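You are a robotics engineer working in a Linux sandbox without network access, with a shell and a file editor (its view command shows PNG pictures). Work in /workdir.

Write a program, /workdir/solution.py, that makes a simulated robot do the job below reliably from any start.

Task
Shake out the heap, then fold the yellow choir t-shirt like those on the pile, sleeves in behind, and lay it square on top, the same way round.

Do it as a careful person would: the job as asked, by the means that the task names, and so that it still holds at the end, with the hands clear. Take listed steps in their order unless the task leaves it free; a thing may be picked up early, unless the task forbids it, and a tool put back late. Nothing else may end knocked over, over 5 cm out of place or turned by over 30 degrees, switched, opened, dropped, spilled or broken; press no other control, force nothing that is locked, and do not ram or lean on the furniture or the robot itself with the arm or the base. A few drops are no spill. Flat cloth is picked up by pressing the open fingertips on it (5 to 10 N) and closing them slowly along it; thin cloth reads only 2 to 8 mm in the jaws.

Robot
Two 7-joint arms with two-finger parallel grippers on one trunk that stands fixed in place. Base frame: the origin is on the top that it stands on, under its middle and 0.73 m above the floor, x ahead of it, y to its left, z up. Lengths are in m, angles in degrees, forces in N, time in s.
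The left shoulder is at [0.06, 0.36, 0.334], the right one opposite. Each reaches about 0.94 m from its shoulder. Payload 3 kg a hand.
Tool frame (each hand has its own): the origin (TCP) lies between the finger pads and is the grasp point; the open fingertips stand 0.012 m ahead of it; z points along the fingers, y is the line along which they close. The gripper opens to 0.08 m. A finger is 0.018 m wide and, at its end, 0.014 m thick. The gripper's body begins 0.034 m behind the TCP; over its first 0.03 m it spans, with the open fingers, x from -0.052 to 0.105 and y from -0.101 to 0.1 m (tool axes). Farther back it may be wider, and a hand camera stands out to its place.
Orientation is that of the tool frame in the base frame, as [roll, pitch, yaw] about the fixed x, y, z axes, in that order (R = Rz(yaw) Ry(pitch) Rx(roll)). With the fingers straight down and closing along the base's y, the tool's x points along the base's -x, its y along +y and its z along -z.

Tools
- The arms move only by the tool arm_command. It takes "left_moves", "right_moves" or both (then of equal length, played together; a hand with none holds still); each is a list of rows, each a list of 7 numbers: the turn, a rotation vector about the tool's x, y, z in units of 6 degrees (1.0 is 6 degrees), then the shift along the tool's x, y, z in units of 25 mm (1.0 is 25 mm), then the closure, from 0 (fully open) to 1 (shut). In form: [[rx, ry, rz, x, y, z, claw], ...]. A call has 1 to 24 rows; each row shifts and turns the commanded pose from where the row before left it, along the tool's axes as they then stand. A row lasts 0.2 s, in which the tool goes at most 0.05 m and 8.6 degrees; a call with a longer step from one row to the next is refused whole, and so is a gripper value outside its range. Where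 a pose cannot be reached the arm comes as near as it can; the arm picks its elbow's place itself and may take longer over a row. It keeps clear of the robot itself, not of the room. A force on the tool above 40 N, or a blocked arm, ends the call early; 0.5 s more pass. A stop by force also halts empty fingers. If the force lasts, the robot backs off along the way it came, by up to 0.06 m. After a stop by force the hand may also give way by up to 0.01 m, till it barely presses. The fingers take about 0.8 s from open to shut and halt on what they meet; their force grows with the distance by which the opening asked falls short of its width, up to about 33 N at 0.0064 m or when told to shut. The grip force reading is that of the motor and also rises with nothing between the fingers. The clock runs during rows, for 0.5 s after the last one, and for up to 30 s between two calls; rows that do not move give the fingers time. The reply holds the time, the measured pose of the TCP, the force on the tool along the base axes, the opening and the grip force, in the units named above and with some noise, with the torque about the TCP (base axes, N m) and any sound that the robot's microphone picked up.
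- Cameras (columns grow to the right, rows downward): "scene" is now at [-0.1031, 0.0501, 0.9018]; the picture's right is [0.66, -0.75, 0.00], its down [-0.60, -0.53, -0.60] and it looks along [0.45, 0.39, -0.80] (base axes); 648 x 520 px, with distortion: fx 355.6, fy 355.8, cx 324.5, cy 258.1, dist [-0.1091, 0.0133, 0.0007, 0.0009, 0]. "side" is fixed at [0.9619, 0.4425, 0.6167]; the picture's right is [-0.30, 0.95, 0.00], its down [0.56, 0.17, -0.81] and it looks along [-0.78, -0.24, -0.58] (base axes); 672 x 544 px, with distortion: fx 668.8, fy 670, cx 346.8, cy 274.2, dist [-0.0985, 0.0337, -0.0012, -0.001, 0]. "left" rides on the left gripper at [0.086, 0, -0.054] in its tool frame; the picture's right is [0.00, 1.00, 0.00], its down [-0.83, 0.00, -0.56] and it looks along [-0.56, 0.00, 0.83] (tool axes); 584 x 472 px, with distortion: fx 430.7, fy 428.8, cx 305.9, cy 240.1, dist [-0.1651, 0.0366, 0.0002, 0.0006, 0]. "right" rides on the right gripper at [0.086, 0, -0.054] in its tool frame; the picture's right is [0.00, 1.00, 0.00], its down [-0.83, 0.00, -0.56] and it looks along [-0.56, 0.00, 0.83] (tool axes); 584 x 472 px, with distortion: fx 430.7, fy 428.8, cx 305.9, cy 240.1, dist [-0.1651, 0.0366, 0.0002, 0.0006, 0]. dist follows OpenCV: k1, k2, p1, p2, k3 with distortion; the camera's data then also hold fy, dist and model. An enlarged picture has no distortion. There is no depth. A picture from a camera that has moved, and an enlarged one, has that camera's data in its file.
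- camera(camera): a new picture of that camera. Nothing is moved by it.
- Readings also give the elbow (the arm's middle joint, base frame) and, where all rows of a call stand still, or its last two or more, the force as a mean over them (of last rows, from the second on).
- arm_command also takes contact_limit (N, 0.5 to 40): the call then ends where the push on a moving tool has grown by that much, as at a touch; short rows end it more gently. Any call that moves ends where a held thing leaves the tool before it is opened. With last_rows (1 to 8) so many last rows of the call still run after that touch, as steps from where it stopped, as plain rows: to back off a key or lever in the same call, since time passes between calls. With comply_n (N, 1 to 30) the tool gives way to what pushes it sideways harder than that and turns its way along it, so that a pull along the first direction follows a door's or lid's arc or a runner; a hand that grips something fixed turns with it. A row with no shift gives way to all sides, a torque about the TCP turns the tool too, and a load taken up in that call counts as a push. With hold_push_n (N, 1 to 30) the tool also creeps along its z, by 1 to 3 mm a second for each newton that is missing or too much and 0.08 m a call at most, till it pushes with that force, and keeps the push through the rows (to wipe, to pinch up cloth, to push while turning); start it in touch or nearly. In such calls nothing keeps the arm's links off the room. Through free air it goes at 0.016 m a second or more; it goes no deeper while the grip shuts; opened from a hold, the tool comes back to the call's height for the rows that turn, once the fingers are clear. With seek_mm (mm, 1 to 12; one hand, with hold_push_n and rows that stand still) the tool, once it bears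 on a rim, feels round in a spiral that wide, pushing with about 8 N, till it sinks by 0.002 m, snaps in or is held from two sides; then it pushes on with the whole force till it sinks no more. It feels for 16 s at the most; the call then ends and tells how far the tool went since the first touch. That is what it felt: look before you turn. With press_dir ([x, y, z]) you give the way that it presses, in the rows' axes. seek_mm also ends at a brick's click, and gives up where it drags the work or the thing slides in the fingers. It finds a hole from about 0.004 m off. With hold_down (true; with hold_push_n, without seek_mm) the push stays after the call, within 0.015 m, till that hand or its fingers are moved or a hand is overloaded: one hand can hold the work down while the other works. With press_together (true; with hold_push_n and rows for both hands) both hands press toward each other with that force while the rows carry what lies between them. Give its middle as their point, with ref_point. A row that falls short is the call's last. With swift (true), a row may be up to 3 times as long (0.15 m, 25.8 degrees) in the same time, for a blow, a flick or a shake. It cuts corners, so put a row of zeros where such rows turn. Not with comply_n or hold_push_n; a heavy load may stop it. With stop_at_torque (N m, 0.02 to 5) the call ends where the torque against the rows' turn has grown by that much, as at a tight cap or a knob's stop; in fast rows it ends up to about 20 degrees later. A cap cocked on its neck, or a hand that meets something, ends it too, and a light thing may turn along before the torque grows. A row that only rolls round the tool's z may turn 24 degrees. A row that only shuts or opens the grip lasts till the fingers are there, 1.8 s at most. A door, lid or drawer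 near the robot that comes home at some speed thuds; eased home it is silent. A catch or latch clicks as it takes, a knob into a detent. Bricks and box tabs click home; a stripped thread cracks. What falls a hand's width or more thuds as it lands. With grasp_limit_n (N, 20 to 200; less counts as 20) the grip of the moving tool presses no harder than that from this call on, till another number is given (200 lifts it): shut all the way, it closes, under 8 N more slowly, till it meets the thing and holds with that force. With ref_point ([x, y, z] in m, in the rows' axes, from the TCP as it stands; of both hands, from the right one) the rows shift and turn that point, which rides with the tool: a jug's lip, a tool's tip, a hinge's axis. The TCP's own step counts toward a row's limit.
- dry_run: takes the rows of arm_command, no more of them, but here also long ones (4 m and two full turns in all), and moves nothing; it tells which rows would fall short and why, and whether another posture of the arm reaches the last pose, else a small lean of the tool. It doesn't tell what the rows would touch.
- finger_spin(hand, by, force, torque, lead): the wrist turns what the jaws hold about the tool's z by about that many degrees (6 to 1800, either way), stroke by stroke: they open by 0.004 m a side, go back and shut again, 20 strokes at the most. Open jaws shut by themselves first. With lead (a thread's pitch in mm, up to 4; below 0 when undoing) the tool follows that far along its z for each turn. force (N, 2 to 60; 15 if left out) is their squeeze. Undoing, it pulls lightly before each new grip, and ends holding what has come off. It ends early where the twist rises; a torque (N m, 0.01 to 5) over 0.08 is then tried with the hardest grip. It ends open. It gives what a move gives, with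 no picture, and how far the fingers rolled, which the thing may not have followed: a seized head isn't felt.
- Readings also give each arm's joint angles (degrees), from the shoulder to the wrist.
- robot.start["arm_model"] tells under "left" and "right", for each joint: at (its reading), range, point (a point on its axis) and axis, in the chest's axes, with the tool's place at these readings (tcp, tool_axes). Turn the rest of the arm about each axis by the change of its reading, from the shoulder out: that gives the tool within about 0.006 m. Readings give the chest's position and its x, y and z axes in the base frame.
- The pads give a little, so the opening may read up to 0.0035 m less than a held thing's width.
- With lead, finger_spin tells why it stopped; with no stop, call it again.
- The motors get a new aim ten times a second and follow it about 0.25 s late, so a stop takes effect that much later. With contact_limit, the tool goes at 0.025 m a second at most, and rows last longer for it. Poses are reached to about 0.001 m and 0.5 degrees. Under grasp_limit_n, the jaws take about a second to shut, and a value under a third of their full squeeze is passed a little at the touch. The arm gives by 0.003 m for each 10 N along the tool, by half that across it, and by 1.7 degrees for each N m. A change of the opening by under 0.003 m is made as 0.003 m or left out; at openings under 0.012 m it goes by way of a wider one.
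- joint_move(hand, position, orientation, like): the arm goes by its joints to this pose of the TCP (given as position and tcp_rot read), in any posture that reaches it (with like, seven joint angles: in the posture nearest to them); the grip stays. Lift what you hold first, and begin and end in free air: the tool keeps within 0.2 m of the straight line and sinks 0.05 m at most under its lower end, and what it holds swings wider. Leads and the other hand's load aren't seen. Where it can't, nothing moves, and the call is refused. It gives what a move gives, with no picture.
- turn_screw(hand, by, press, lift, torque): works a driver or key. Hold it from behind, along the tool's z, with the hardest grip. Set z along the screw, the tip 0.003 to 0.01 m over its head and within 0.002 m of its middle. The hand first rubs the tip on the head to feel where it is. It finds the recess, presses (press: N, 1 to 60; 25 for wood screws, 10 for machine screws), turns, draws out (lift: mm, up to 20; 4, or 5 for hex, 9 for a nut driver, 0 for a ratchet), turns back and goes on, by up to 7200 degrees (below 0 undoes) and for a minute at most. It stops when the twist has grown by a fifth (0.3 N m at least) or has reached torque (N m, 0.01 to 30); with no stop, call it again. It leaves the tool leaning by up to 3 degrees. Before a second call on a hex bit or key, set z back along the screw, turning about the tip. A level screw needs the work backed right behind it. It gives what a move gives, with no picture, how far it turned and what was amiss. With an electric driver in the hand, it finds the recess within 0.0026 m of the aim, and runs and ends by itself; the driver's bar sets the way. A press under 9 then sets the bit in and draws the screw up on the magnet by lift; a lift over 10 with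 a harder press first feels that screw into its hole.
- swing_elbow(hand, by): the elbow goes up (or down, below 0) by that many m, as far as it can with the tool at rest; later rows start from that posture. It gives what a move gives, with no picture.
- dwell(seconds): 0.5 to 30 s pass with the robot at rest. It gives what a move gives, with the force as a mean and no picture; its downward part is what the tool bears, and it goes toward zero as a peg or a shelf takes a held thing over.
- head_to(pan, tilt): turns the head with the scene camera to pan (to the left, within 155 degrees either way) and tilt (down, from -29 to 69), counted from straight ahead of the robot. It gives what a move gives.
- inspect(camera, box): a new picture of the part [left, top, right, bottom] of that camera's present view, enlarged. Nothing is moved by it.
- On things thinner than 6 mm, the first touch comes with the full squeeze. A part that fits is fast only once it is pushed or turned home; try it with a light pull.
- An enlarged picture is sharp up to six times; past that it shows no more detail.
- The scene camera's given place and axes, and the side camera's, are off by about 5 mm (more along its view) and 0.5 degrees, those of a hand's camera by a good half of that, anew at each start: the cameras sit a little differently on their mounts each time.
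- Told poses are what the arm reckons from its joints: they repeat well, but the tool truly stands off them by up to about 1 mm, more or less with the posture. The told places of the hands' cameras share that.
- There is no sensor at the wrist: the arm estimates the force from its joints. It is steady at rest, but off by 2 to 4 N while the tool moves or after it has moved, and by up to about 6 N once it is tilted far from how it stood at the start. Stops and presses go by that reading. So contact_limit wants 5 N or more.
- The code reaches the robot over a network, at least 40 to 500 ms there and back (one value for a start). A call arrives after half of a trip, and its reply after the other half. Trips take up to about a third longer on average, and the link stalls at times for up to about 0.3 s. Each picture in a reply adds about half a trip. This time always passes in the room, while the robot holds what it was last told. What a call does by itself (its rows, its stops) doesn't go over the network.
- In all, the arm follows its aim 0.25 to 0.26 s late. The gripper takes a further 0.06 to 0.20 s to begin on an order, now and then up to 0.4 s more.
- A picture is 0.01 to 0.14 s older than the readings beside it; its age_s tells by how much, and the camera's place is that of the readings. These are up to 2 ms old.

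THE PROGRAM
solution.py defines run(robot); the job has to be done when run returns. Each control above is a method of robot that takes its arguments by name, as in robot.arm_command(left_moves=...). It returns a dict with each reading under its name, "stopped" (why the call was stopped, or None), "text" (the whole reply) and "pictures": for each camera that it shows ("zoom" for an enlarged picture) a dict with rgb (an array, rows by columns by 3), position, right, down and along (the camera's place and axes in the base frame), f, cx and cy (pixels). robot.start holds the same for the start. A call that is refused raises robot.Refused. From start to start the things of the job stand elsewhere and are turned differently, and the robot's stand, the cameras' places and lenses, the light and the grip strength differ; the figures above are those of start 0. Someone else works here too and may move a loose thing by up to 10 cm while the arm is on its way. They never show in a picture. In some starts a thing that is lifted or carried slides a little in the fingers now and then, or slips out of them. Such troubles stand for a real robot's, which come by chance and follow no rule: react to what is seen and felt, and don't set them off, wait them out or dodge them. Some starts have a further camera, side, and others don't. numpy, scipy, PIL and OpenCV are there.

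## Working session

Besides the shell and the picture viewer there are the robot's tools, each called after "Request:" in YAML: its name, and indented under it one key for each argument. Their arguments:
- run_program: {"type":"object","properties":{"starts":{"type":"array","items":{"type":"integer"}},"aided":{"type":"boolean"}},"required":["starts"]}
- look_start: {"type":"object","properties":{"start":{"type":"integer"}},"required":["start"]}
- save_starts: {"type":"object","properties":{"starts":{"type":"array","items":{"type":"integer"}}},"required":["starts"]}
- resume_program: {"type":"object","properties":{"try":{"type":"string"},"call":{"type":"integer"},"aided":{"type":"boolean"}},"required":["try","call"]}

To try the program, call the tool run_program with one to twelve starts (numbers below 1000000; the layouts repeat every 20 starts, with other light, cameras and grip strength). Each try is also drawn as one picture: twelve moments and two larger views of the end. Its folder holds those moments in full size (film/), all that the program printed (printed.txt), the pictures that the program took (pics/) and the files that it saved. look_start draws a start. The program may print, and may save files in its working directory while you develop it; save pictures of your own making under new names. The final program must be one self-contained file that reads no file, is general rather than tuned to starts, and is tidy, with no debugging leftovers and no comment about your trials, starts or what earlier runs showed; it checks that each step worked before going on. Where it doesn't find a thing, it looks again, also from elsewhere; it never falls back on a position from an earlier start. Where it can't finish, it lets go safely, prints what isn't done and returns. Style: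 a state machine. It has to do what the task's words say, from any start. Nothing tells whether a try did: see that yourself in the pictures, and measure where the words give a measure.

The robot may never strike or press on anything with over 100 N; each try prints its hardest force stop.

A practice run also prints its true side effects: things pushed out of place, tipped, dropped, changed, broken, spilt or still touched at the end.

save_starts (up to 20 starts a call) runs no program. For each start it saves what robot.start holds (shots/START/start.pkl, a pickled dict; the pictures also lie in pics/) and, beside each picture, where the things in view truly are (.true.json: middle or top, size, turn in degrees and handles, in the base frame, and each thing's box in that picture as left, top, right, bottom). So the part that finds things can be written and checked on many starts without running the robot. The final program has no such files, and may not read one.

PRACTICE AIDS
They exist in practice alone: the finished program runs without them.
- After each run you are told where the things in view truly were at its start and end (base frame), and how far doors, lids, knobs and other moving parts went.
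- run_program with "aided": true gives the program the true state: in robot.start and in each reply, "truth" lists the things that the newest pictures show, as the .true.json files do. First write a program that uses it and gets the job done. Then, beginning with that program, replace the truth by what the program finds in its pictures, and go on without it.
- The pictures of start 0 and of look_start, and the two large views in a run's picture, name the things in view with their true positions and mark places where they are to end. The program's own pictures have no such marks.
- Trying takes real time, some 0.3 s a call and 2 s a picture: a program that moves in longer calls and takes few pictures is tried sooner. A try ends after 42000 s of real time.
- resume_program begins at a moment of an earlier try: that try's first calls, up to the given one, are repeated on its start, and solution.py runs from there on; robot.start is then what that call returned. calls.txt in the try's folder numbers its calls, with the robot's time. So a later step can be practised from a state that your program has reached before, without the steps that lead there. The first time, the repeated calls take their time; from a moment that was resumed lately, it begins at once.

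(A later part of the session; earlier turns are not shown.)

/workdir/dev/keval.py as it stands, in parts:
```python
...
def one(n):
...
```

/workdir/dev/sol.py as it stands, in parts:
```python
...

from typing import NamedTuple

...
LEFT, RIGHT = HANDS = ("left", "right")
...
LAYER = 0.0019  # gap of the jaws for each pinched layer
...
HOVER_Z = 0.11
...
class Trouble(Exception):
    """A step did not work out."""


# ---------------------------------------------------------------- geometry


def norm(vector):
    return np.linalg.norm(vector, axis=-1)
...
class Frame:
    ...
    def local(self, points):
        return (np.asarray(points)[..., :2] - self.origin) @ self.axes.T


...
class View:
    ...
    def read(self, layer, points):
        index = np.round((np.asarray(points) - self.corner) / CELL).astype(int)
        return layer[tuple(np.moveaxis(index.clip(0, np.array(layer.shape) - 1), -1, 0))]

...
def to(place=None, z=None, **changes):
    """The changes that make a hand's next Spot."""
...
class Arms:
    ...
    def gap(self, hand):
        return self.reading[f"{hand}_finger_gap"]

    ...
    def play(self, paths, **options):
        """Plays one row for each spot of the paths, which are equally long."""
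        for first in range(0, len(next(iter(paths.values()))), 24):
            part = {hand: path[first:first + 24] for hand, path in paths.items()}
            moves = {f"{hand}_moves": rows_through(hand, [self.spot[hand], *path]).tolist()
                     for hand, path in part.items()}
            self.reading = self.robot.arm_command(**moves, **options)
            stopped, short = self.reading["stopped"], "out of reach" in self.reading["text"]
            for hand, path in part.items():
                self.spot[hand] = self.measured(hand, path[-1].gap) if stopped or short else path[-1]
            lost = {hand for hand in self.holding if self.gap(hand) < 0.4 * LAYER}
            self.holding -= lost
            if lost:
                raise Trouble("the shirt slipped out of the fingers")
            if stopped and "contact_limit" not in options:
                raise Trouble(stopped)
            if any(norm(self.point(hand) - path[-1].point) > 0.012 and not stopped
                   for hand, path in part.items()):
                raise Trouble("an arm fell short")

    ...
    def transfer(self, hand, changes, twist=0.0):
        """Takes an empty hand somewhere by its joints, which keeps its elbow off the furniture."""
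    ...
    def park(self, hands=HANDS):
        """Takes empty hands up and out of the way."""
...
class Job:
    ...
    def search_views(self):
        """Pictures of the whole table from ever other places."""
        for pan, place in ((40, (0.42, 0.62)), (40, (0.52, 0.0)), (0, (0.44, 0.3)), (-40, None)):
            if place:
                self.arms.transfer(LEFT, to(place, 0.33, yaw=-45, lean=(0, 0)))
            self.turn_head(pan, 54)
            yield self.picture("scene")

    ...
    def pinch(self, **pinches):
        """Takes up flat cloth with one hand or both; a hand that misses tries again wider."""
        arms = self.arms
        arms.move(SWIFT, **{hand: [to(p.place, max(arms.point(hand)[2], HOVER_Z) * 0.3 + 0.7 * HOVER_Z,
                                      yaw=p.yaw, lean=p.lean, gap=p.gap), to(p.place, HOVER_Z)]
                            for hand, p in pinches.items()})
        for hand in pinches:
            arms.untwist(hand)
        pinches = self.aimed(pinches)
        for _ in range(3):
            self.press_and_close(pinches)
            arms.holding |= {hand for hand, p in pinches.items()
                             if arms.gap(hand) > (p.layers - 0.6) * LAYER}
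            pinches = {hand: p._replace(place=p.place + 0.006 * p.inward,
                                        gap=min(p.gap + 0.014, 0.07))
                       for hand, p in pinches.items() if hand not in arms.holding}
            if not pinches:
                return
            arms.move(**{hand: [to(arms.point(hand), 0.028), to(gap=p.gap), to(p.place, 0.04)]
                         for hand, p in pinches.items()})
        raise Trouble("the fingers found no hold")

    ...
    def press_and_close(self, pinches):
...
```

```bash
cd /workdir; sed -n 820,1400p dev/sol.py; cat dev/wrap.py; cat dev/build.sh
```

```text
            nearest = cloth[np.argmin(norm(cloth - corner))]
            tip, inward = view.tip(outward, nearest)
            if norm(tip - SHOULDER_OF[RIGHT]) > 0.25 and norm(tip - self.arms.point(RIGHT)[:2]) > 0.1:
                options.append((norm(tip - corner), tip, inward))
        miss, tip, inward = min(options, key=lambda option: option[0], default=(1, None, None))
        if miss > 0.08:
            tip, inward = view.tip(unit(cloth.mean(0) - self.arms.point(RIGHT)[:2]))
        self.arms.move(right=[to(self.arms.point(RIGHT), max(self.arms.point(RIGHT)[2], 0.15))])
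        self.pinch(right=corner_pinch(RIGHT, self.on_table(tip, inward), inward))
        return self.hang

    def lay(self):
        """Shakes the shirt by one side and lays it print up: outward, or inward, which turns it."""
        arms, flat = self.arms, self.flat_frame()

        def both(*way):
            return {hand: [to(flat.at((u + (u_hold - SHOULDER_HOLD[0]) * sign, v_hold)),
                              z + (u_hold - SHOULDER_HOLD[0]) * (z > 0.1),
                              yaw=flat.angle + 90 + YAW_MIDDLE[hand], lean=(0, 0)) for u, z in way]
                    for hand, (u_hold, v_hold) in self.holds.items()}

        sign = 1 if self.print_up else -1
        arms.move(BRISK, **both((0.06, 0.44)))
        arms.shake(1)
        if self.print_up:
            arms.move(**both((-0.205, 0.40), (-0.19, 0.30), (-0.02, 0.17), (0.128, 0.028)))
        else:
            arms.move(**both((0.25, 0.42), (0.27, 0.14), (0.14, 0.08), (-0.1, 0.04)))
        arms.let_go(HANDS)
        self.sleeves_behind = self.print_up
        self.relays += 1
        return self.assess

    def assess(self):
        """Looks at the shirt on the table and chooses how to go on."""
        self.arms.park()
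        if not self.look():
            return self.search
        if self.view.area < 0.055:
            return self.take_heap
        self.fit_shirt()
        shirt, flat = self.shirt, self.flat_frame()
        placed = (abs(wrapped(shirt.angle - flat.angle)) < 25
                  and norm(shirt.at((0, 0.22)) - flat.at((0, 0.22))) < 0.08)
        if placed and self.print_up and self.sleeves_behind and self.lies_flat():
            return self.halve
        takeable = self.seen(0.04, 0.135, -0.01, 0.06) > 0.5 and self.seen(0.0, 0.2, 0.3, 0.5) > 0.35
        if placed and takeable and self.relays < 4:
            return self.take_side
        return self.take_hem

    def lies_flat(self):
        view, shirt = self.view, self.shirt
        body = SHIRT.inside[np.abs(SHIRT.inside[:, 0]) < 0.13]
        body = body[SHIRT.depth(body) > 0.012]
        return (view.read(view.bare, shirt.at(body)).sum() <= 2
                and self.seen(-0.1, 0.1, -0.01, 0.06) > 0.6
                and self.seen(-0.1, 0.1, 0.4, 0.5, band=0.02) > 0.6)

    def take_side(self):
        """Takes the flat shirt again by its far shoulder and hem corner."""
        shirt = self.shirt
        outward = unit(shirt.across + shirt.along)
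        tip, _ = self.view.tip(outward, shirt.at(HEM_HOLD))
        hem = Pinch(self.on_table(tip - 0.014 * outward, -shirt.across),
                    closing_along(shirt.across, 90), -outward)
        shoulder = self.shoulder_pinch()
        self.holds = {LEFT: shirt.local(shoulder.place), RIGHT: shirt.local(hem.place)}
        self.pinch(left=shoulder, right=hem)
        return self.lay

    def halve(self):
        """Lifts the shirt by the middle of its sides and lays it down with its lower half behind."""
        arms, view, shirt = self.arms, self.view, self.shirt
        hem = np.mean([shirt.local(view.edge(shirt.at((u, HEM_V)), shirt.along))[1]
                       for u in (-0.1, -0.05, 0.0)])
        fold = (hem + 0.022) / 2
        pinches = {}
        for hand, side, yaw, slant in ((LEFT, 1, -180, 18), (RIGHT, -1, 0, 5)):
            outward = side * shirt.across
            place = view.edge(shirt.at((side * SIDE_U, fold)), outward) - 0.011 * outward
            pinches[hand] = Pinch(self.on_table(place, -outward), closing_along(shirt.along, yaw),
                                  -outward, lean=slant * shirt.across)
        self.pinch(**pinches)
        start = {hand: arms.point(hand)[:2] for hand in HANDS}
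        half, middle = norm(start[LEFT] - start[RIGHT]) / 2, (start[LEFT] + start[RIGHT]) / 2
        end = np.array([self.table_edge - 0.05, min(-0.095, self.flat_frame().origin[1] - 0.135)])

        def both(*way):
            return {hand: [to(Frame(centre, angle).at((side * half, 0)), z, yaw=angle - side * 90,
                              lean=pinches[hand].lean * angle / shirt.angle)
                           for centre, angle, z in way] for hand, side in zip(HANDS, (1, -1))}

        back = end - (0.22, 0)
        turn = [(middle + (back - middle) * k ** 2, shirt.angle * (1 - k), 0.25)
                for k in np.linspace(0, 1, 5)]
        arms.move(**both(*turn, (end - (0.21, 0), 0, 0.215), (end - (0.12, 0), 0, 0.15),
                         (end, 0, 0.028)))
        arms.let_go(HANDS)
        self.shirt = Frame(end - (fold, 0), 0)
        return self.take_fold

    def take_fold(self):
        """Measures the pile, and pinches all layers at both ends of the side fold."""
        arms = self.arms
        arms.park()
        pile, seen = find_pile(self.look_at_pile(PILE_TOP - 0.008), self.pile.origin,
                               self.pile.angle, 45, 0.12)
        if seen < 0.6:
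            return self.survey
        self.pile = pile
        if not self.look(0.007):
            return self.search
        fold = self.fit_halved()
        view, shirt = self.view, self.shirt
        hem = shirt.local(view.edge(shirt.at((-0.1, 0.025)), -shirt.along))[1]
        if self.seen(-0.08, 0.08, -0.01, 0.03, HALVED) < 0.4 or not 0.2 < fold < 0.25:
            return self.take_heap
        self.holds = {LEFT: np.array([-FOLD_U, fold - 0.013]),
                      RIGHT: np.array([-FOLD_U, np.clip(hem + 0.02, 0.036, 0.06)])}
        self.pinch(left=Pinch(shirt.at(self.holds[LEFT]), shirt.angle - 180, np.zeros(2), 0.046, 3,
                              24 * shirt.along),
                   right=Pinch(shirt.at(self.holds[RIGHT]), shirt.angle + 180, shirt.along, 0.046, 4))
        self.holds = {hand: hold - (0, fold / 2) for hand, hold in self.holds.items()}
        return self.stack

    def fit_halved(self):
        """Finds the halved shirt by its collar, print and fold; tells how long it is."""
        view = self.view
        shirt = view.fit(HALVED, self.shirt.at(HALVED.middle), 0, 20, 0.11)
        notes = print_place(view, Frame(shirt.at((0, 0.15)), shirt.angle), (0.08, 0.06))
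        if notes is None:
            raise Trouble("the print does not show")
        middle = notes[0] / 2
        collar, fold = (np.mean([shirt.local(view.edge(shirt.at((middle + u, v)), way * shirt.along))[1]
                                 for u in (-0.048, 0.048)]) for v, way in ((0, -1), (0.22, 1)))
        self.shirt = Frame(shirt.at((middle, collar)), shirt.angle)
        return fold - collar

    def stack(self):
        """Lays the hanging shirt on the pile in an S, which folds both its sides behind."""
        arms = self.arms

        def both(*way):
            ways = {LEFT: [], RIGHT: []}
            for u, z, slant in way:
                pile = self.pile
                leans = {LEFT: 20 * pile.along, RIGHT: -slant * pile.across}
                for hand, side in zip(HANDS, (-1, 1)):
                    place, yaw = pile.at((u, self.holds[hand][1])), pile.angle + side * 180
                    ways[hand].append(to(place, PILE_TOP + z, yaw=yaw, lean=leans[hand]))
            return ways

        arms.move(**{hand: [to(arms.point(hand), 0.40)] for hand in HANDS})
        arms.move(**both((-0.1, 0.36, 30)))
        arms.move(SLOW, **both((-0.09, 0.33, 30), (0.065, 0.165, 40), (0.015, 0.082, 35),
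                               (-0.06, 0.025, 30)))
        arms.let_go(HANDS)
        arms.move(**both((-0.085, 0.1, 30)))
        return self.check

    def check(self):
        """Sees whether the shirt lies square on the pile, print up; else takes it off again."""
        self.arms.park()
        view = self.look_at_pile(PILE_TOP + 0.005)
        view.keep_largest()
        over = np.abs(self.pile.local(view.points[view.cloth])) - PILE_HALF
        out = (over.max(1) > 0.018).sum() * CELL ** 2
        notes = print_place(view, self.pile, PILE_HALF)
        if out < 0.0001 and notes is not None and norm(notes - (0, 0.042)) < 0.025:
            self.arms.park([LEFT])
            self.done = True
            print("Done: the shirt lies folded on the pile.")
            return None
        self.arms.move(BRISK, left=[to(self.pile.origin + (0.03, -0.02), 0.14, yaw=-90, lean=(0, 0))])
        if not self.grab(self.arms.point(LEFT)[:2], PILE_TOP):
            raise Trouble("the badly laid shirt was missed")
        self.arms.move(BRISK, left=[to((0.41, 0.12), 0.4)])
        return self.hang

    def recover(self):
        """Goes on with the one hand that still carries the shirt, or puts it down and looks anew."""
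        arms = self.arms
        if self.pile is None:
            return self.survey
        high = [hand for hand in HANDS if hand in arms.holding and arms.point(hand)[2] > 0.1]
        free = [hand for hand in HANDS if hand not in high[-1:]]
        arms.let_go(free)
        if not high:
            return self.assess
        arms.park(free)
        return self.hang

    def give_up(self):
        print("Not done: the shirt does not lie folded on the pile.")
        try:
            self.arms.let_go([hand for hand in HANDS if hand not in sorted(self.arms.holding)[:1]])
            for hand in list(self.arms.holding):
                self.arms.park([other for other in HANDS if other != hand])
                self.arms.move(**{hand: [to((0.38, -0.15), 0.5, lean=(0, 0)), to((0.38, -0.15), 0.08)]})
                self.arms.let_go([hand])
            self.arms.park()
        except (Trouble, self.robot.Refused) as trouble:
            print(f"The hands could not be cleared: {trouble}")


def run(robot):
    Job(robot).run()


# ================================================================ development wrapper
import time as _time, pickle as _pickle
_Q, _LOG, _VIEWS, _T0 = [], [], [], _time.time()
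def _fmt(v):
    if isinstance(v, (np.ndarray, np.floating, float)): return str(np.round(v, 3).tolist())
    return str(v)
def log(*a):
    _LOG.append(" ".join(map(_fmt, a))); open("log.txt", "w").write("\n".join(_LOG) + "\n")
class Proxy:
    def __init__(s, r): s.r, s.start, s.Refused, s.n, s.t, s.truth = r, r.start, r.Refused, 0, r.start["time_s"], None
    def __getattr__(s, name):
        def call(**k):
            rep = getattr(s.r, name)(**k); s.n += 1; s.t = rep.get("time_s", s.t)
            T = rep.get("truth") or []; T = T if isinstance(T, list) else T["things"]
            T = [t for t in T if t["name"].startswith("yellow")]
            if name in ("camera", "inspect"): s.truth = T[0] if T else None
            _Q.append((s.n, name, k, {a: b for a, b in rep.items() if a not in ("pictures", "truth")})); _pickle.dump(_Q, open("calls.pkl", "wb"))
            if name in ("arm_command", "joint_move", "swing_elbow"):
                hs = [h for h in HANDS if h + "_moves" in k or k.get("hand") == h]
                odd = [l[:170] for l in rep["text"].split("\n") if any(w in l for w in ("reach", "stopped", "leant", "thud", "touch", "slid"))]
                log(f"  #{s.n} t={s.t:.1f} r={_time.time()-_T0:.0f}", name[0], *[f"| {h[0]}{len(k.get(h+'_moves',''))} {np.round(rep[h+'_position'],3).tolist()} F{rep[h+'_contact_force']} g{rep[h+'_finger_gap']*1000:.1f} e{rep[h+'_elbow'][0]:.2f},{rep[h+'_elbow'][1]:.2f} q3={rep[h+'_joint angles'][2]:.0f}" for h in hs], *odd)
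            return rep
        return call
_init, _fit, _off = View.__init__, View.fit, View.offset_to
def _vinit(self, picture, area, height=0.003, shift=(0.0, 0.0)):
    _init(self, picture, area, height, shift)
    self.rec = dict(pic=picture, area=area, height=height, shift=np.array(shift), frames=[], marks=[], label=f"#{_P.n} {_P.t:.0f}s {_P.state}", truth=_P.truth, view=self)
    _VIEWS.append(self.rec)
def _vfit(self, outline, *a):
    f = _fit(self, outline, *a); self.rec["frames"].append(f.at(outline.ring)); log("    fit", f.origin, f.angle, "match", float(self.match(outline, f).mean())); return f
def _voff(self, close, **k):
    r = _off(self, close, **k); log("    offset", r[0], "agree", r[1]); close.rec["marks"].append(close.points.mean((0, 1)) + r[0]); return r
View.__init__, View.fit, View.offset_to = _vinit, _vfit, _voff
_count = [0]
def _dump():
    while _VIEWS:
        r = _VIEWS.pop(0); v = r.pop("view"); r["masks"] = (v.cloth, v.bare, v.red); r["pic"] = dict(r["pic"]); r["pic"]["rgb"] = cv2.imencode(".jpg", r["pic"]["rgb"], [1, 96])[1]
        _pickle.dump(r, open(f"v{_count[0]:03d}.pkl", "wb")); _count[0] += 1
class DevJob(Job):
    def step(self, state):
        _P.state = state.__name__; log(f"== {state.__name__} after #{_P.n} t={_P.t:.1f} holding={sorted(self.arms.holding)}")
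        if state.__name__ in STOP_AT: self.done = True; return None
        try: return state()
        except Exception as e:
            log("   TROUBLE", repr(e)); raise
        finally: _dump()
    def look(self, *a):
        r = super().look(*a); t = _P.truth
        log("    look", r, "area", float(self.view.area), "edge", self.table_edge, "shift", self.shift, *(("truth", t["own_corners"], "neck", t["neck"], "open", t["lies_open"]) if t else ())); return r
    def pinch(self, **p):
        for h, q in p.items(): log("    pinch", h, q.place, "yaw", float(q.yaw)); self.view.rec["marks"].append(q.place)
        return super().pinch(**p)
    def hanging_length(self, top):
        r = super().hanging_length(top); t = _P.truth; log("    length", r, *((t["own_corners"],) if t else ())); return r
    def seen(self, *a, **k):
        r = super().seen(*a, **k); log("    seen", a[:4], r); return r
    def fit_shirt(self):
        super().fit_shirt(); log("    print_up", self.print_up, "red", int(self.view.red.sum()), "right at", self.shirt.local(self.arms.point(RIGHT)))
STOP_AT = ()
TIME_LIMIT = 260.0
def run(robot):
    global _P
    _P = Proxy(robot); _P.state = "start"
    job = DevJob(_P); job.run(); log("END done", job.done, "t", _P.t, "real", _time.time() - _T0)
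    return job
#!/bin/sh
cd /workdir; cat dev/sol.py dev/wrap.py "$@" > solution.py; python3 -c "import ast;ast.parse(open('/workdir/solution.py').read())"
```

```bash
cd /workdir/dev; python3 - <<'E'
s=open('sol.py').read()
s=s.replace('''        self.arms.park()
        yield from self.search_views()''','''        self.arms.park([RIGHT, LEFT])
        yield from self.search_views()''')
s=s.replace('''        self.holds = {LEFT: shirt.local(shoulder.place), RIGHT: shirt.local(hem.place)}
        self.pinch(left=shoulder, right=hem)''','''        self.holds = {LEFT: shirt.local(shoulder.place), RIGHT: shirt.local(hem.place)}
        self.arms.transfer(RIGHT, to(hem.place, HOVER_Z, yaw=hem.yaw))
        self.pinch(left=shoulder, right=hem)''')
s=s.replace('''        for _ in range(3):
            self.press_and_close(pinches)
            arms.holding |=''','''        for _ in range(3):
            with suppress(Overload):
                self.press_and_close(pinches)
            arms.holding |=''')
s=s.replace('''                             if arms.gap(hand) > (p.layers - 0.6) * LAYER}''','''                             if (p.layers - 0.6) * LAYER < arms.gap(hand) < 0.022
                             and arms.spot[hand].gap == 0}''')
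s=s.replace('''    """A step did not work out."""

''','''    """A step did not work out."""


class Overload(Trouble):
    """A move was stopped."""

''',1)
s=s.replace("                raise Trouble(stopped)","                raise Overload(stopped)")
s=s.replace("from typing import NamedTuple","from contextlib import suppress\nfrom typing import NamedTuple")
open('sol.py','w').write(s)
E
cat keval.py | head -120; python3 keval.py "range(20)"
```

```text
from kbot import *
from multiprocessing import Pool
class FakeView:
    height=0.003; area=0.1; points=np.zeros((1,2)); cloth=np.array([True])
    def edge(self,p,o,span=0): return p
def one(n):
    sol=loadsol(); b=KBot(n); job=sol.Job(b); arms=job.arms; job.pile=sol.Frame(*pile_of(n)); job.table_edge=0.545; job.view=FakeView(); R={}
    arms.shake=lambda n:None; job.aimed=lambda p:p; job.close_up=lambda *a:None; job.look=lambda *a:True; job.seen=lambda *a:1; job.fit_halved=lambda:0.22; sol.find_pile=lambda *a:(job.pile,1)
    def step(name,f): f(); R[name]=b.report()
    step('park0',arms.park); job.holds={'left':sol.SHOULDER_HOLD,'right':sol.HEM_HOLD}; job.print_up=False
    step('inward',job.lay); step('park1',arms.park); flat=job.flat_frame(); job.shirt=sol.Frame(flat.at((0.028,0)),flat.angle); job.view.tip=lambda o,near:(near+0.013*o,0); job.print_up=True
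    step('side',job.take_side); step('outward',job.lay); step('park2',arms.park); job.shirt=flat
    step('halve',job.halve); step('fold',job.take_fold); step('stack',job.stack); step('park3',lambda:(arms.park(),job.look_at_pile(0),arms.park()))
    return n,R
if __name__=='__main__':
    N=eval(sys.argv[1]) if len(sys.argv)>1 else range(20)
    with Pool(2) as p: R=p.map(one,N)
    table(R)
    if len(sys.argv)>2:
        for n,r in R: print(n,np.round(pile_of(n)[0],2),pile_of(n)[1],*[f"|{s}: "+' '.join(f"{k} {v*(1000 if k in('meet','own','wall','shelf','err') else 1):.0f}" if k!='why' else str(v) for k,v in r[s].items()) for s in sys.argv[2:]])Traceback (most recent call last):
  File "/workdir/dev/keval.py", line 17, in <module>
    with Pool(2) as p: R=p.map(one,N)
                         ~~~~~^^^^^^^
    return self._map_async(func, iterable, mapstar, chunksize).get()
           ~~~~~~~~~~~~~~~~~~~~~~~~~~~~~~~~~~~~~~~~~~~~~~~~~~~~~~~^^
    raise self._value
multiprocessing.pool.MaybeEncodingError: Error sending result: '<multiprocessing.pool.ExceptionWithTraceback object at 0x7fa477d9f620>'. Reason: 'PicklingError("Can't pickle <class 'sol.Trouble'>: it's not the same object as sol.Trouble")'
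```

```bash
cd /workdir/dev; cat kbot.py; python3 -c "
from keval import *
one(0)" 2>&1 | tail -20
```

```text
import sys,os; os.environ['OPENBLAS_NUM_THREADS']='1'; sys.path.insert(0,'/workdir/dev')
from kin import *
import collide, json, importlib.util
class Refused(Exception): pass
class KBot:
    Refused=Refused
    def __init__(s,n=0):
        S=pickle.load(open(f'/workdir/shots/{n}/start.pkl','rb')); s.S=S
        s.arm={h:Arm(h,S) for h in ('left','right')}; s.cmd={h:list(a.fk(a.q)[:2]) for h,a in s.arm.items()}; s.t=0; s.reset(); s.start=s.rep(); s.start['arm_model']=S['arm_model']
    def reset(s): s.m=dict(meet=9,own=9,wall=9,shelf=9,err=0,rate=0,l3=0,r3=0,jm=0); s.why={}
    def rep(s):
        r={'stopped':None,'time_s':s.t,'text':''}
        for h,a in s.arm.items():
            p,M=s.cmd[h]; r.update({h+'_position':p.tolist(),h+'_tcp_rot':Rot.from_matrix(M).as_euler('xyz',degrees=True).tolist(),h+'_finger_gap':0.04,h+'_contact_force':[0,0,0],h+'_joint angles':np.degrees(a.q).tolist(),h+'_elbow':a.fk(a.q)[2][3].tolist()})
        return r
    def arm_command(s,left_moves=None,right_moves=None,**k):
        M={h:r for h,r in (('left',left_moves),('right',right_moves)) if r}; m=s.m
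        for j in range(len(next(iter(M.values())))):
            s.t+=0.2
            for h,rows in M.items():
                r=np.array(rows[j]); p,R=s.cmd[h]; s.cmd[h]=[p+R@r[3:6]*0.025,R@Rot.from_rotvec(np.radians(r[:3]*6)).as_matrix()]
                a=s.arm[h]; q0=a.q; a.q,e,er,P=a.ik(*s.cmd[h]); m['err']=max(m['err'],e+er*0.002); m['rate']=max(m['rate'],np.degrees(abs(a.q-q0)).max())
                w,sh=collide.room(a); m['wall']=min(m['wall'],w); m['shelf']=min(m['shelf'],sh); m['own']=min(m['own'],collide.own(a)[0]); m[h[0]+'3']=max(m[h[0]+'3'],np.degrees(a.q[2]),key=abs)
            d,w=collide.clearance(s.arm['left'],s.arm['right'])
            if d<m['meet']: m['meet']=d; s.why=w
        s.t+=0.7; return s.rep()
    def joint_move(s,hand,like,position,orientation):
        s.cmd[hand]=[np.array(position),Rot.from_euler('xyz',orientation,degrees=True).as_matrix()]; m=s.m
        a=s.arm[hand]; q0=a.q; q1=a.ik(*s.cmd[hand],q=np.radians(like),it=80)[0]; s.m['jm']+=1; s.t+=2.5
        for u in np.linspace(0,1,12):
            a.q=q0+(q1-q0)*u; w,sh=collide.room(a); m['wall']=min(m['wall'],w); m['shelf']=min(m['shelf'],sh); m['own']=min(m['own'],collide.own(a)[0]); d,w=collide.clearance(s.arm['left'],s.arm['right'])
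            if d<m['meet']: m['meet']=d; s.why=w
        if os.environ.get('V'): print(hand,np.round(like),np.degrees(q1).round())
        return s.rep()
    def head_to(s,**k): return s.rep()
    def report(s):
        r=dict(s.m,why=s.why); s.reset(); return r
def loadsol(path='/workdir/dev/sol.py'):
    sp=importlib.util.spec_from_file_location('sol',path); sol=importlib.util.module_from_spec(sp); sp.loader.exec_module(sol); return sol
def pile_of(n):
    p=[t for t in json.load(open(f'/workdir/shots/{n}/pics/000_scene.true.json'))['things'] if t['name'].startswith('folded')][0]; return p['centre'][:2],p['yaw']-90
def table(R):
    for name in R[0][1]:
        row=f'{name:9s}'
        for k,f in (('meet',min),('own',min),('wall',min),('shelf',min),('err',max),('rate',max),('l3',max),('r3',max)):
            v,n,w=f(((r[name][k],n,r[name]['why']) for n,r in R),key=lambda e:abs(e[0]) if k[1]=='3' else e[0]); row+=f" {k} {v*(1000 if k[1]!='3' and k!='rate' else 1):4.0f}@{n:<2d}"+(str(w).replace(' ','') if k=='meet' else '')
        print(row,'jm',sum(r[name]['jm'] for n,r in R))
Traceback (most recent call last):
  File "<string>", line 3, in <module>
    one(0)
    ~~~^^^
  File "/workdir/dev/keval.py", line 12, in one
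    step('side',job.take_side); step('outward',job.lay); step('park2',arms.park); job.shirt=flat
    ~~~~^^^^^^^^^^^^^^^^^^^^^^
  File "/workdir/dev/keval.py", line 9, in step
    def step(name,f): f(); R[name]=b.report()
                      ~^^
  File "/workdir/dev/sol.py", line 896, in take_side
    self.pinch(left=shoulder, right=hem)
    ~~~~~~~~~~^^^^^^^^^^^^^^^^^^^^^^^^^^
  File "/workdir/dev/sol.py", line 621, in pinch
    raise Trouble("the fingers found no hold")
sol.Trouble: the fingers found no hold
```

```bash
cd /workdir/dev; sed -i "s/h+'_finger_gap':0.04/h+'_finger_gap':0.018/" kbot.py; python3 keval.py "range(20)"; cat mrun.py; python3 mrun.py "[(0,1),(10,2),(5,3),(18,4)]" "dict(layers='all',limit=150,flat=0)" 2>&1 | tail -40
```

```text
park0     meet    4@3 (8,8) own   99@18 wall    1@18 shelf  209@12 err    0@0  rate    0@0  l3    0@0  r3    0@0  jm 40
inward    meet  139@5 (6,5) own   92@1  wall   85@6  shelf  207@12 err    0@13 rate   12@5  l3   11@5  r3  -18@5  jm 0
park1     meet  132@5 (8,1) own   91@15 wall   98@0  shelf  209@12 err    0@7  rate   19@5  l3   10@5  r3  -13@5  jm 40
side      meet  155@5 (6,5) own  193@0  wall  148@0  shelf  209@12 err    0@9  rate   15@7  l3   -7@5  r3    0@18 jm 20
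outward   meet   58@5 (8,1) own   21@1  wall    4@1  shelf  204@14 err    0@7  rate   17@7  l3   23@1  r3  -23@5  jm 0
park2     meet  149@5 (6,5) own  193@0  wall  133@18 shelf  209@12 err    0@5  rate   13@0  l3    9@1  r3  -14@5  jm 40
halve     meet   15@5 (5,6) own   59@5  wall   41@13 shelf   90@16 err    0@8  rate   30@16 l3  -11@11 r3  -46@6  jm 17
fold      meet   12@5 (5,6) own   99@5  wall   93@0  shelf  184@5  err    0@6  rate   25@16 l3   24@6  r3  -52@6  jm 60
stack     meet   -6@13(5,6) own   97@5  wall   60@5  shelf  109@18 err    0@6  rate   31@7  l3   27@6  r3   67@18 jm 0
park3     meet   -1@13(5,6) own  152@5  wall  133@18 shelf  207@9  err    0@0  rate    0@0  l3    0@0  r3    0@0  jm 80
import sys,time,os,shutil,io,contextlib,importlib.util,traceback; os.environ['OPENBLAS_NUM_THREADS']='1'; sys.path.insert(0,'/workdir/dev')
from free import *
import cv2; cv2.setNumThreads(1)
def go(spec):
    n,seed,kw=spec; d=f'/tmp/m/r{n}_{seed}'; shutil.rmtree(d,ignore_errors=True); os.makedirs(d); os.chdir(d)
    sp=importlib.util.spec_from_file_location('sol','/workdir/solution.py'); sol=importlib.util.module_from_spec(sp); sp.loader.exec_module(sol)
    kw=dict(kw); sol.TIME_LIMIT=kw.pop('limit',300); flat=kw.pop('flat',None); m=Mock(n,seed,heap=flat is None,**kw)
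    if flat is not None:
        ymax=min(0.03,m.pc[1]-0.16); m.c.flat([0.30-0.21*ymax,ymax],-80,up=bool(flat)); m.idle(0.5); sol.DevJob.take_heap=lambda j,f=sol.DevJob.take_heap:f(j) if j.head else j.assess
    m.begin(); t=time.time(); out=io.StringIO()
    say=m.say
    def say2(*a):
        k=len(m.warn); say(*a)
        if len(m.warn)>k: sol.log('   !!',*a)
    m.say=say2; step=sol.DevJob.step
    def step2(job,state):
        try: pickle.dump((m,{k:v for k,v in job.__dict__.items() if k in('head','shift','table_edge','print_up','relays','holds')},job.pile and (job.pile.origin,job.pile.angle),job.shirt and (job.shirt.origin,job.shirt.angle)),open(f's_{state.__name__}.pkl','wb')) if 0 else 0
        finally: return step(job,state)
    with contextlib.redirect_stdout(out):
        try: sol.run(m)
        except Exception: traceback.print_exc(file=out)
    m.mat=lambda u,v:Free.mat(m,u,v); sc=Free.score(m)
    for k,e in enumerate(([0,0,1.5],[0.7,-1,0.6])): cv2.imwrite(f'x{k} {sc if k==0 else ""}.png',m.view(v3(m.pc,0.05)+e,v3(m.pc,0.05),f=1300,w=310,h=310)[...,::-1])
    st=[l.split()[1] for l in open('log.txt') if l.startswith('==')]
    return f'--- {n},{seed} t={m.t:.0f} real={time.time()-t:.0f} {sc}\n'+' '.join(st)+'\n'+out.getvalue()[-1500:]
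if __name__=='__main__':
    kw=eval(sys.argv[2]) if len(sys.argv)>2 else {}
    with Pool(2,maxtasksperchild=1) as p:
        for r in p.imap(go,[(n,s,kw) for n,s in eval(sys.argv[1])]): print(r,flush=True)
--- 0,1 t=76 real=35 L190 W194 e-87,-34,-126,-29 c-62 h56
inward outward halve fold stack park
   !! t=0.1 room/own left  [0.016 0.911 0.146] [0.33 0.48 0.37] [-13. -49.  -8. 154.  -7.  75. -17.]

--- 10,2 t=81 real=38 L251 W196 e-129,-58,-107,-51 c-73 h54
inward outward halve fold stack park

--- 5,3 t=81 real=39 L200 W195 e-65,-74,-93,-67 c-142 h70
inward outward halve fold stack park
   !! t=60.0 room/own right  [0.016 0.215 0.178] [ 0.32 -0.22  0.36] [   9.  -48.   15.  155.   13.   77. -164.]
   !! t=62.1 room/own right  [0.02  0.204 0.215] [0.25 0.02 0.41] [  16.  -48.   39.  147.   43.   57. -132.]
   !! t=74.1 room/own right  [0.185 0.03  0.009] [ 0.31 -0.17  0.21] [-104.   57.  118.  173.  -59.   44.  -59.]
   !! t=76.4 room/own right joint [0.071 0.001 0.139] [ 0.42 -0.55  0.25] [-132.   58.  109.  146.  -57.   73.  -76.]
   !! t=78.6 room/own right joint [0.071 0.001 0.139] [ 0.42 -0.55  0.25] [-132.   58.  109.  146.  -57.   73.  -76.]

--- 18,4 t=83 real=38 L196 W250 e-47,-93,-80,-33 c-123 h48
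inward outward halve fold stack park
   !! t=0.1 room/own left  [-0.006  1.003  0.106] [0.33 0.48 0.33] [  7. -55. -28. 160. -24.  73.  -2.]
   !! t=76.3 room/own right  [0.187 0.026 0.016] [ 0.3  -0.17  0.21] [-103.   60.  117.  173.  -53.   48.  -72.]
   !! t=78.6 room/own right joint [0.073 0.006 0.14 ] [ 0.42 -0.55  0.25] [-133.   56.  109.  146.  -55.   72.  -76.]
   !! t=80.8 room/own right joint [0.073 0.006 0.14 ] [ 0.42 -0.55  0.25] [-133.   56.  109.  146.  -55.   72.  -76.]
```

```bash
cd /workdir/dev; ./build.sh; python3 mrun.py "[(0,1),(10,2),(5,3),(18,4)]" "dict(layers='all',limit=200,flat=None)" 2>&1 | tail -60
```

```text
--- 0,1 t=219 real=134 L209 W212 e63,-392,43,-370 c-344 h37
survey take_heap hang hang take_second_corner spread take_shoulder take_hem hang take_second_corner spread take_shoulder take_hem hang take_second_corner spread take_shoulder take_hem hang take_second_corner spread take_shoulder lay assess take_hem hang
Not done: the shirt does not lie folded on the pile.

--- 10,2 t=215 real=140 L252 W183 e14,-371,37,-377 c-428 h21
survey take_heap hang hang take_second_corner spread take_shoulder take_hem hang take_second_corner spread take_shoulder take_hem hang take_second_corner spread take_shoulder take_hem hang take_second_corner spread take_shoulder take_hem hang take_second_corner spread
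Not done: the shirt does not lie folded on the pile.

--- 5,3 t=220 real=138 L200 W237 e205,-334,176,-287 c-269 h32
survey take_heap hang hang take_second_corner spread take_shoulder take_hem hang take_second_corner spread take_shoulder take_hem hang take_second_corner spread take_shoulder take_hem hang take_second_corner spread take_shoulder take_hem hang take_second_corner spread
   !! t=75.9 room/own right  [0.178 0.045 0.122] [ 0.41 -0.27  0.27] [ 73. -51. -57. 154. -45.  68. -41.]
   !! t=78.3 room/own right  [0.125 0.008 0.086] [ 0.41 -0.5   0.12] [ 60. -51. -92. 154. -73.  54. -63.]
   !! t=80.4 room/own right  [0.125 0.008 0.086] [ 0.41 -0.5   0.12] [ 60. -51. -92. 154. -73.  54. -63.]
   !! t=82.5 room/own right  [0.125 0.008 0.086] [ 0.41 -0.5   0.12] [ 60. -51. -92. 154. -73.  54. -63.]
   !! t=84.6 room/own right  [0.135 0.045 0.143] [ 0.46 -0.41  0.27] [ 63. -52. -65. 147. -50.  71. -59.]
   !! t=187.8 room/own right  [0.141 0.045 0.151] [ 0.41 -0.3   0.33] [ 64. -52. -47. 149. -37.  76. -48.]
   !! t=190.6 room/own right  [ 0.108 -0.005  0.123] [ 0.41 -0.59  0.12] [ 55. -52. -96. 147. -72.  56. -76.]
   !! t=192.7 room/own right  [ 0.108 -0.005  0.123] [ 0.41 -0.59  0.12] [ 55. -52. -96. 147. -72.  56. -76.]
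   !! t=194.8 room/own right  [ 0.108 -0.005  0.123] [ 0.41 -0.59  0.12] [ 55. -52. -96. 147. -72.  56. -76.]
   !! t=196.9 room/own right  [0.125 0.039 0.16 ] [ 0.46 -0.44  0.29] [ 59. -51. -64. 144. -47.  72. -65.]
Not done: the shirt does not lie folded on the pile.

--- 18,4 t=217 real=143 L191 W202 e136,-334,99,-321 c-255 h15
survey take_heap hang hang take_second_corner spread take_shoulder take_hem hang take_second_corner spread take_shoulder take_hem hang hang take_second_corner spread take_shoulder take_hem hang take_second_corner spread take_shoulder take_hem hang
   !! t=0.0 room/own left joint [1.000e-03 1.001e+00 9.900e-02] [0.33 0.48 0.29] [  7. -52. -30. 165. -26.  66.  -2.]
Not done: the shirt does not lie folded on the pile.
```

```bash
cd /workdir/dev; cut -c1-190 /tmp/m/r5_3/log.txt | head -120; python3 sheet.py /tmp/m/r5_3 /tmp/m/r0_1 last=24
```

```text
== survey after #0 t=0.0 holding=[]
    fit [0.328, 0.155] 158.5 match 0.649
    fit [0.39, 0.47] -23.5 match 0.432
== take_heap after #0 t=0.0 holding=[]
  #1 t=2.2 r=5 j | r0 [0.42, -0.55, 0.25] F[0, 0, 0.0] g80.0 e0.03,-0.39 q3=-22
  #3 t=5.2 r=6 a | l3 [0.42, 0.464, 0.21] F[0, 0, 0.0] g56.0 e0.09,0.36 q3=6
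  #5 t=6.6 r=8 a | l2 [0.424, 0.474, 0.12] F[0, 0, 0.0] g56.0 e0.13,0.38 q3=-3
  #6 t=7.7 r=9 a | l2 [0.424, 0.474, 0.056] F[0, 0, 0.0] g56.0 e0.20,0.40 q3=-2
  #7 t=9.6 r=10 a | l6 [0.424, 0.474, 0.056] F[0, 0, 0.0] g5.7 e0.20,0.40 q3=-2
  #8 t=10.5 r=11 a | l1 [0.424, 0.474, 0.096] F[0, 0, 0.0] g5.7 e0.16,0.39 q3=-4
  #9 t=12.0 r=12 a | l4 [0.424, 0.474, 0.36] F[0, 0, 0.0] g5.7 e-0.03,0.34 q3=-3
== hang after #9 t=12.0 holding=['left']
  #10 t=14.3 r=14 a | l8 [0.41, -0.05, 0.6] F[0, 0, 0.0] g5.7 e0.11,0.30 q3=37
  #11 t=16.6 r=15 a | l8 [0.41, -0.05, 0.6] F[0, 0, 0.0] g5.7 e0.11,0.30 q3=37
    length 0.318 [[0.3700000047683716, -0.027000000700354576, 0.35600000619888306], [0.4339999854564667, -0.004000000189989805, 0.34700000286102295], [0.4790000021457672, -0.0960000008344650
  #13 t=20.7 r=18 a | l16 [0.41, -0.34, 0.07] F[0, 0, 0.0] g5.7 e0.25,0.10 q3=27
  #14 t=21.8 r=19 a | l2 [0.41, -0.34, 0.07] F[0, 0, 0.0] g35.0 e0.25,0.10 q3=27
  #15 t=22.9 r=20 a | l2 [0.41, -0.34, 0.17] F[0, 0, 0.0] g35.0 e0.24,0.12 q3=30
  #16 t=25.1 r=21 j | l0 [0.44, 0.27, 0.28] F[0, 0, 0.0] g35.0 e0.02,0.40 q3=-12
    look True area 0.044 edge 0.542 shift [0.0, 0.0] truth [[0.35600000619888306, -0.14100000262260437, 0.0010000000474974513], [0.46700000762939453, -0.12800000607967377, 0.0010000000474974
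    pinch right [0.325, -0.118] yaw 21.938
  #18 t=27.3 r=23 a | r6 [0.325, -0.118, 0.11] F[0, 0, 0.0] g34.0 e0.10,-0.30 q3=38
  #19 t=29.5 r=25 j | r0 [0.325, -0.118, 0.11] F[0, 0, 0.0] g34.0 e0.11,-0.31 q3=-0
    offset [0.0, 0.004] agree 0.982
  #21 t=31.2 r=27 a | r4 [0.325, -0.114, 0.015] F[0, 0, 7.6] g34.0 e0.20,-0.23 q3=0
  #22 t=33.3 r=28 a | r7 [0.325, -0.114, 0.038] F[0, 0, 0.0] g7.6 e0.18,-0.25 q3=0
== hang after #22 t=33.3 holding=['right']
  #23 t=35.6 r=30 a | r8 [0.41, -0.05, 0.6] F[0, 0, 0.0] g7.6 e0.08,-0.35 q3=-6
  #24 t=37.9 r=31 a | r8 [0.41, -0.05, 0.6] F[0, 0, 0.0] g7.6 e0.08,-0.35 q3=-6
    length 0.42 [[0.40799999237060547, -0.027000000700354576, 0.5789999961853027], [0.3889999985694885, 0.010999999940395355, 0.41499999165534973], [0.4690000116825104, -0.02199999988079071,
  #26 t=42.3 r=34 a | r17 [0.41, -0.51, 0.12] F[0, 0, 0.0] g7.6 e0.12,-0.40 q3=-57
== take_second_corner after #26 t=42.3 holding=['right']
    look True area 0.045 edge 0.542 shift [0.0, 0.004] truth [[0.40299999713897705, -0.4880000054836273, 0.10199999809265137], [0.35600000619888306, -0.382999986410141, 0.0010000000474974513
    pinch left [0.468, -0.211] yaw -13.217
  #28 t=44.5 r=36 a | l6 [0.468, -0.211, 0.11] F[0, 0, 0.0] g34.0 e0.23,0.14 q3=4
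    offset [-0.002, 0.01] agree 0.971
  #30 t=46.2 r=37 a | l4 [0.466, -0.201, 0.015] F[0, 0, 7.5] g34.0 e0.24,0.12 q3=4
  #31 t=48.3 r=39 a | l7 [0.466, -0.201, 0.038] F[0, 0, 0.0] g1.9 e0.24,0.13 q3=4
== spread after #31 t=48.3 holding=['left', 'right']
  #32 t=50.6 r=40 a | l8 [0.597, -0.01, 0.42] F[0, 0, 0.0] g1.9 e0.21,0.27 q3=12 | r8 [0.597, -0.35, 0.42] F[0, 0, 0.0] g7.6 e0.12,-0.38 q3=-36
  #33 t=52.1 r=41 a | l4 [0.597, -0.01, 0.42] F[0, 0, 0.0] g1.9 e0.21,0.27 q3=12 | r4 [0.597, -0.35, 0.42] F[0, 0, 0.0] g7.6 e0.12,-0.38 q3=-36
  #34 t=56.2 r=44 a | l17 [0.22, -0.08, 0.06] F[0, 0, 0.0] g1.9 e0.15,0.20 q3=14 | r17 [0.36, -0.39, 0.07] F[0, 0, 0.0] g7.6 e0.15,-0.36 q3=-42
  #35 t=57.3 r=44 a | l2 [0.22, -0.08, 0.06] F[0, 0, 0.0] g35.0 e0.15,0.20 q3=14
  #36 t=58.4 r=45 a | l2 [0.22, -0.08, 0.17] F[0, 0, 0.0] g35.0 e0.10,0.27 q3=21
  #37 t=60.6 r=47 j | l0 [0.44, 0.27, 0.28] F[0, 0, 0.0] g35.0 e0.02,0.40 q3=-12
== take_shoulder after #37 t=60.6 holding=['right']
    look True area 0.058 edge 0.54 shift [-0.002, 0.014] truth [[0.37700000405311584, -0.3720000088214874, 0.04600000008940697], [0.44999998807907104, -0.2549999952316284, 0.0219999998807907
    fit [0.604, -0.011] -148.5 match 0.29
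    print_up False red 0 right at [0.196, 0.406]
    seen (0.04, 0.22, -0.01, 0.1) 0.0
  #39 t=62.0 r=48 a | r2 [0.36, -0.39, 0.07] F[0, 0, 0.0] g35.0 e0.15,-0.36 q3=-42
== take_hem after #39 t=62.0 holding=[]
  #40 t=63.3 r=49 a | r2 [0.36, -0.39, 0.15] F[0, 0, 0.0] g35.0 e0.02,-0.44 q3=-38
    pinch right [0.189, -0.099] yaw 66.28
  #41 t=65.0 r=50 a | r5 [0.189, -0.099, 0.11] F[0, 0, 0.0] g34.0 e0.09,-0.35 q3=-20
    offset [-0.002, -0.006] agree 0.984
  #43 t=66.8 r=52 a | r4 [0.187, -0.105, 0.016] F[0, 0, 8.1] g34.0 e0.11,-0.20 q3=-3
  #44 t=68.9 r=53 a | r7 [0.187, -0.105, 0.039] F[0, 0, 0.0] g7.6 e0.10,-0.24 q3=-15
== hang after #44 t=68.9 holding=['right']
  #45 t=71.5 r=55 a | r9 [0.41, -0.05, 0.6] F[0, 0, 0.0] g7.6 e0.13,-0.40 q3=-47
  #46 t=73.8 r=56 a | r8 [0.41, -0.05, 0.6] F[0, 0, 0.0] g7.6 e0.13,-0.40 q3=-47
    length 0.406 [[0.4359999895095825, -0.0820000022649765, 0.24400000274181366], [0.41600000858306885, 0.027000000700354576, 0.28200000524520874], [0.3630000054836273, 0.003000000026077032,
   !! room/own right  [0.178, 0.045, 0.122] [0.41, -0.27, 0.27] [73.0, -51.0, -57.0, 154.0, -45.0, 68.0, -41.0]
  #48 t=77.9 r=59 a | r16 [0.41, -0.496, 0.12] F[0, 0, 0.0] g7.6 e0.01,-0.61 q3=-92
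== take_second_corner after #48 t=77.9 holding=['right']
    look True area 0.052 edge 0.538 shift [-0.004, 0.008] truth [[0.453000009059906, -0.21400000154972076, 0.03500000014901161], [0.3619999885559082, -0.2280000001192093, 0.03700000047683716
    pinch left [0.378, -0.181] yaw 14.534
   !! room/own right  [0.125, 0.008, 0.086] [0.41, -0.5, 0.12] [60.0, -51.0, -92.0, 154.0, -73.0, 54.0, -63.0]
  #50 t=80.1 r=61 a | l6 [0.378, -0.181, 0.11] F[0, 0, 0.0] g34.0 e0.20,0.17 q3=11
    offset [0.0, -0.01] agree 0.988
   !! room/own right  [0.125, 0.008, 0.086] [0.41, -0.5, 0.12] [60.0, -51.0, -92.0, 154.0, -73.0, 54.0, -63.0]
  #52 t=81.8 r=62 a | l4 [0.378, -0.191, 0.015] F[0, 0, 7.5] g34.0 e0.23,0.13 q3=9
   !! room/own right  [0.125, 0.008, 0.086] [0.41, -0.5, 0.12] [60.0, -51.0, -92.0, 154.0, -73.0, 54.0, -63.0]
  #53 t=83.9 r=64 a | l7 [0.378, -0.191, 0.038] F[0, 0, 0.0] g1.9 e0.22,0.14 q3=9
== spread after #53 t=83.9 holding=['left', 'right']
   !! room/own right  [0.135, 0.045, 0.143] [0.46, -0.41, 0.27] [63.0, -52.0, -65.0, 147.0, -50.0, 71.0, -59.0]
  #54 t=86.6 r=66 a | l10 [0.593, -0.014, 0.42] F[0, 0, 0.0] g1.9 e0.21,0.28 q3=22 | r10 [0.593, -0.346, 0.42] F[0, 0, 0.0] g7.6 e0.14,-0.51 q3=-74
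  #55 t=88.1 r=67 a | l4 [0.593, -0.014, 0.42] F[0, 0, 0.0] g1.9 e0.21,0.28 q3=22 | r4 [0.593, -0.346, 0.42] F[0, 0, 0.0] g7.6 e0.14,-0.51 q3=-74
  #56 t=92.2 r=69 a | l17 [0.22, -0.084, 0.06] F[0, 0, 0.0] g1.9 e0.17,0.21 q3=21 | r17 [0.36, -0.386, 0.07] F[0, 0, 0.0] g7.6 e0.12,-0.51 q3=-103
  #57 t=93.3 r=70 a | l2 [0.22, -0.084, 0.06] F[0, 0, 0.0] g35.0 e0.17,0.21 q3=21
  #58 t=94.4 r=71 a | l2 [0.22, -0.084, 0.17] F[0, 0, 0.0] g35.0 e0.10,0.27 q3=33
  #59 t=96.6 r=72 j | l0 [0.44, 0.27, 0.28] F[0, 0, 0.0] g35.0 e0.02,0.40 q3=-12
== take_shoulder after #59 t=96.6 holding=['right']
    look True area 0.06 edge 0.538 shift [-0.004, -0.002] truth [[0.3269999921321869, -0.09000000357627869, 0.039000000804662704], [0.3140000104904175, -0.09300000220537186, 0.00100000004749
    fit [0.645, -0.089] -158.0 match 0.28
    print_up False red 302 right at [0.169, 0.375]
    seen (0.04, 0.22, -0.01, 0.1) 0.0
  #61 t=98.0 r=73 a | r2 [0.36, -0.386, 0.07] F[0, 0, 0.0] g35.0 e0.12,-0.51 q3=-103
== take_hem after #61 t=98.0 holding=[]
  #62 t=99.2 r=74 a | r2 [0.36, -0.386, 0.15] F[0, 0, 0.0] g35.0 e0.00,-0.54 q3=-68
    pinch right [0.228, -0.102] yaw 61.921
  #63 t=100.7 r=75 a | r4 [0.228, -0.102, 0.11] F[0, 0, 0.0] g34.0 e0.14,-0.38 q3=-57
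  #64 t=102.9 r=77 j | r0 [0.228, -0.102, 0.11] F[0, 0, 0.0] g34.0 e0.07,-0.34 q3=-0
    offset [0.0, 0.018] agree 0.979
  #66 t=104.7 r=78 a | r4 [0.228, -0.084, 0.015] F[0, 0, 7.5] g34.0 e0.15,-0.21 q3=-0
  #67 t=106.8 r=80 a | r7 [0.228, -0.084, 0.038] F[0, 0, 0.0] g7.6 e0.14,-0.24 q3=-0
== hang after #67 t=106.8 holding=['right']
  #68 t=109.1 r=81 a | r8 [0.41, -0.05, 0.6] F[0, 0, 0.0] g7.6 e0.08,-0.36 q3=-10
  #69 t=111.4 r=82 a | r8 [0.41, -0.05, 0.6] F[0, 0, 0.0] g7.6 e0.08,-0.36 q3=-10
    length 0.444 [[0.46399998664855957, -0.006000000052154064, 0.5350000262260437], [0.4339999854564667, -0.0430000014603138, 0.5450000166893005], [0.36800000071525574, -0.03999999910593033,
  #71 t=115.6 r=85 a | r16 [0.41, -0.534, 0.12] F[0, 0, 0.0] g7.6 e0.13,-0.41 q3=-74
== take_second_corner after #71 t=115.6 holding=['right']
    look True area 0.047 edge 0.538 shift [-0.004, 0.016] truth [[0.47099998593330383, -0.531000018119812, 0.05400000140070915], [0.44600000977516174, -0.5210000276565552, 0.0659999996423721
    pinch left [0.433, -0.257] yaw -4.902
  #73 t=117.8 r=87 a | l6 [0.433, -0.257, 0.11] F[0, 0, 0.0] g34.0 e0.22,0.12 q3=6
    offset [0.008, -0.006] agree 0.944
  #75 t=119.5 r=88 a | l4 [0.441, -0.263, 0.015] F[0, 0, 7.5] g34.0 e0.23,0.10 q3=5
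  #76 t=121.6 r=90 a | l7 [0.441, -0.263, 0.038] F[0, 0, 0.0] g1.9 e0.23,0.11 q3=5
== spread after #76 t=121.6 holding=['left', 'right']
  #77 t=124.1 r=91 a | l9 [0.593, -0.03, 0.42] F[0, 0, 0.0] g1.9 e0.22,0.27 q3=15 | r9 [0.593, -0.33, 0.42] F[0, 0, 0.0] g7.6 e0.12,-0.38 q3=-41
  #78 t=125.6 r=92 a | l4 [0.593, -0.03, 0.42] F[0, 0, 0.0] g1.9 e0.22,0.27 q3=15 | r4 [0.593, -0.33, 0.42] F[0, 0, 0.0] g7.6 e0.12,-0.38 q3=-41
  #79 t=129.7 r=94 a | l17 [0.22, -0.1, 0.06] F[0, 0, 0.0] g1.9 e0.16,0.19 q3=16 | r17 [0.36, -0.37, 0.07] F[0, 0, 0.0] g7.6 e0.14,-0.36 q3=-49
  #80 t=130.8 r=95 a | l2 [0.22, -0.1, 0.06] F[0, 0, 0.0] g35.0 e0.16,0.19 q3=16
  #81 t=131.9 r=96 a | l2 [0.22, -0.1, 0.17] F[0, 0, 0.0] g35.0 e0.11,0.26 q3=24
  #82 t=134.1 r=98 j | l0 [0.44, 0.27, 0.28] F[0, 0, 0.0] g35.0 e0.02,0.40 q3=-12
== take_shoulder after #82 t=134.1 holding=['right']
    look True area 0.038 edge 0.546 shift [0.004, 0.01] truth [[0.41200000047683716, -0.33899998664855957, 0.0020000000949949026], [0.3869999945163727, -0.3160000145435333, 0.037000000476837
    fit [0.635, -0.04] -148.0 match 0.226
    print_up False red 67 right at [0.134, 0.408]
    seen (0.04, 0.22, -0.01, 0.1) 0.0
```

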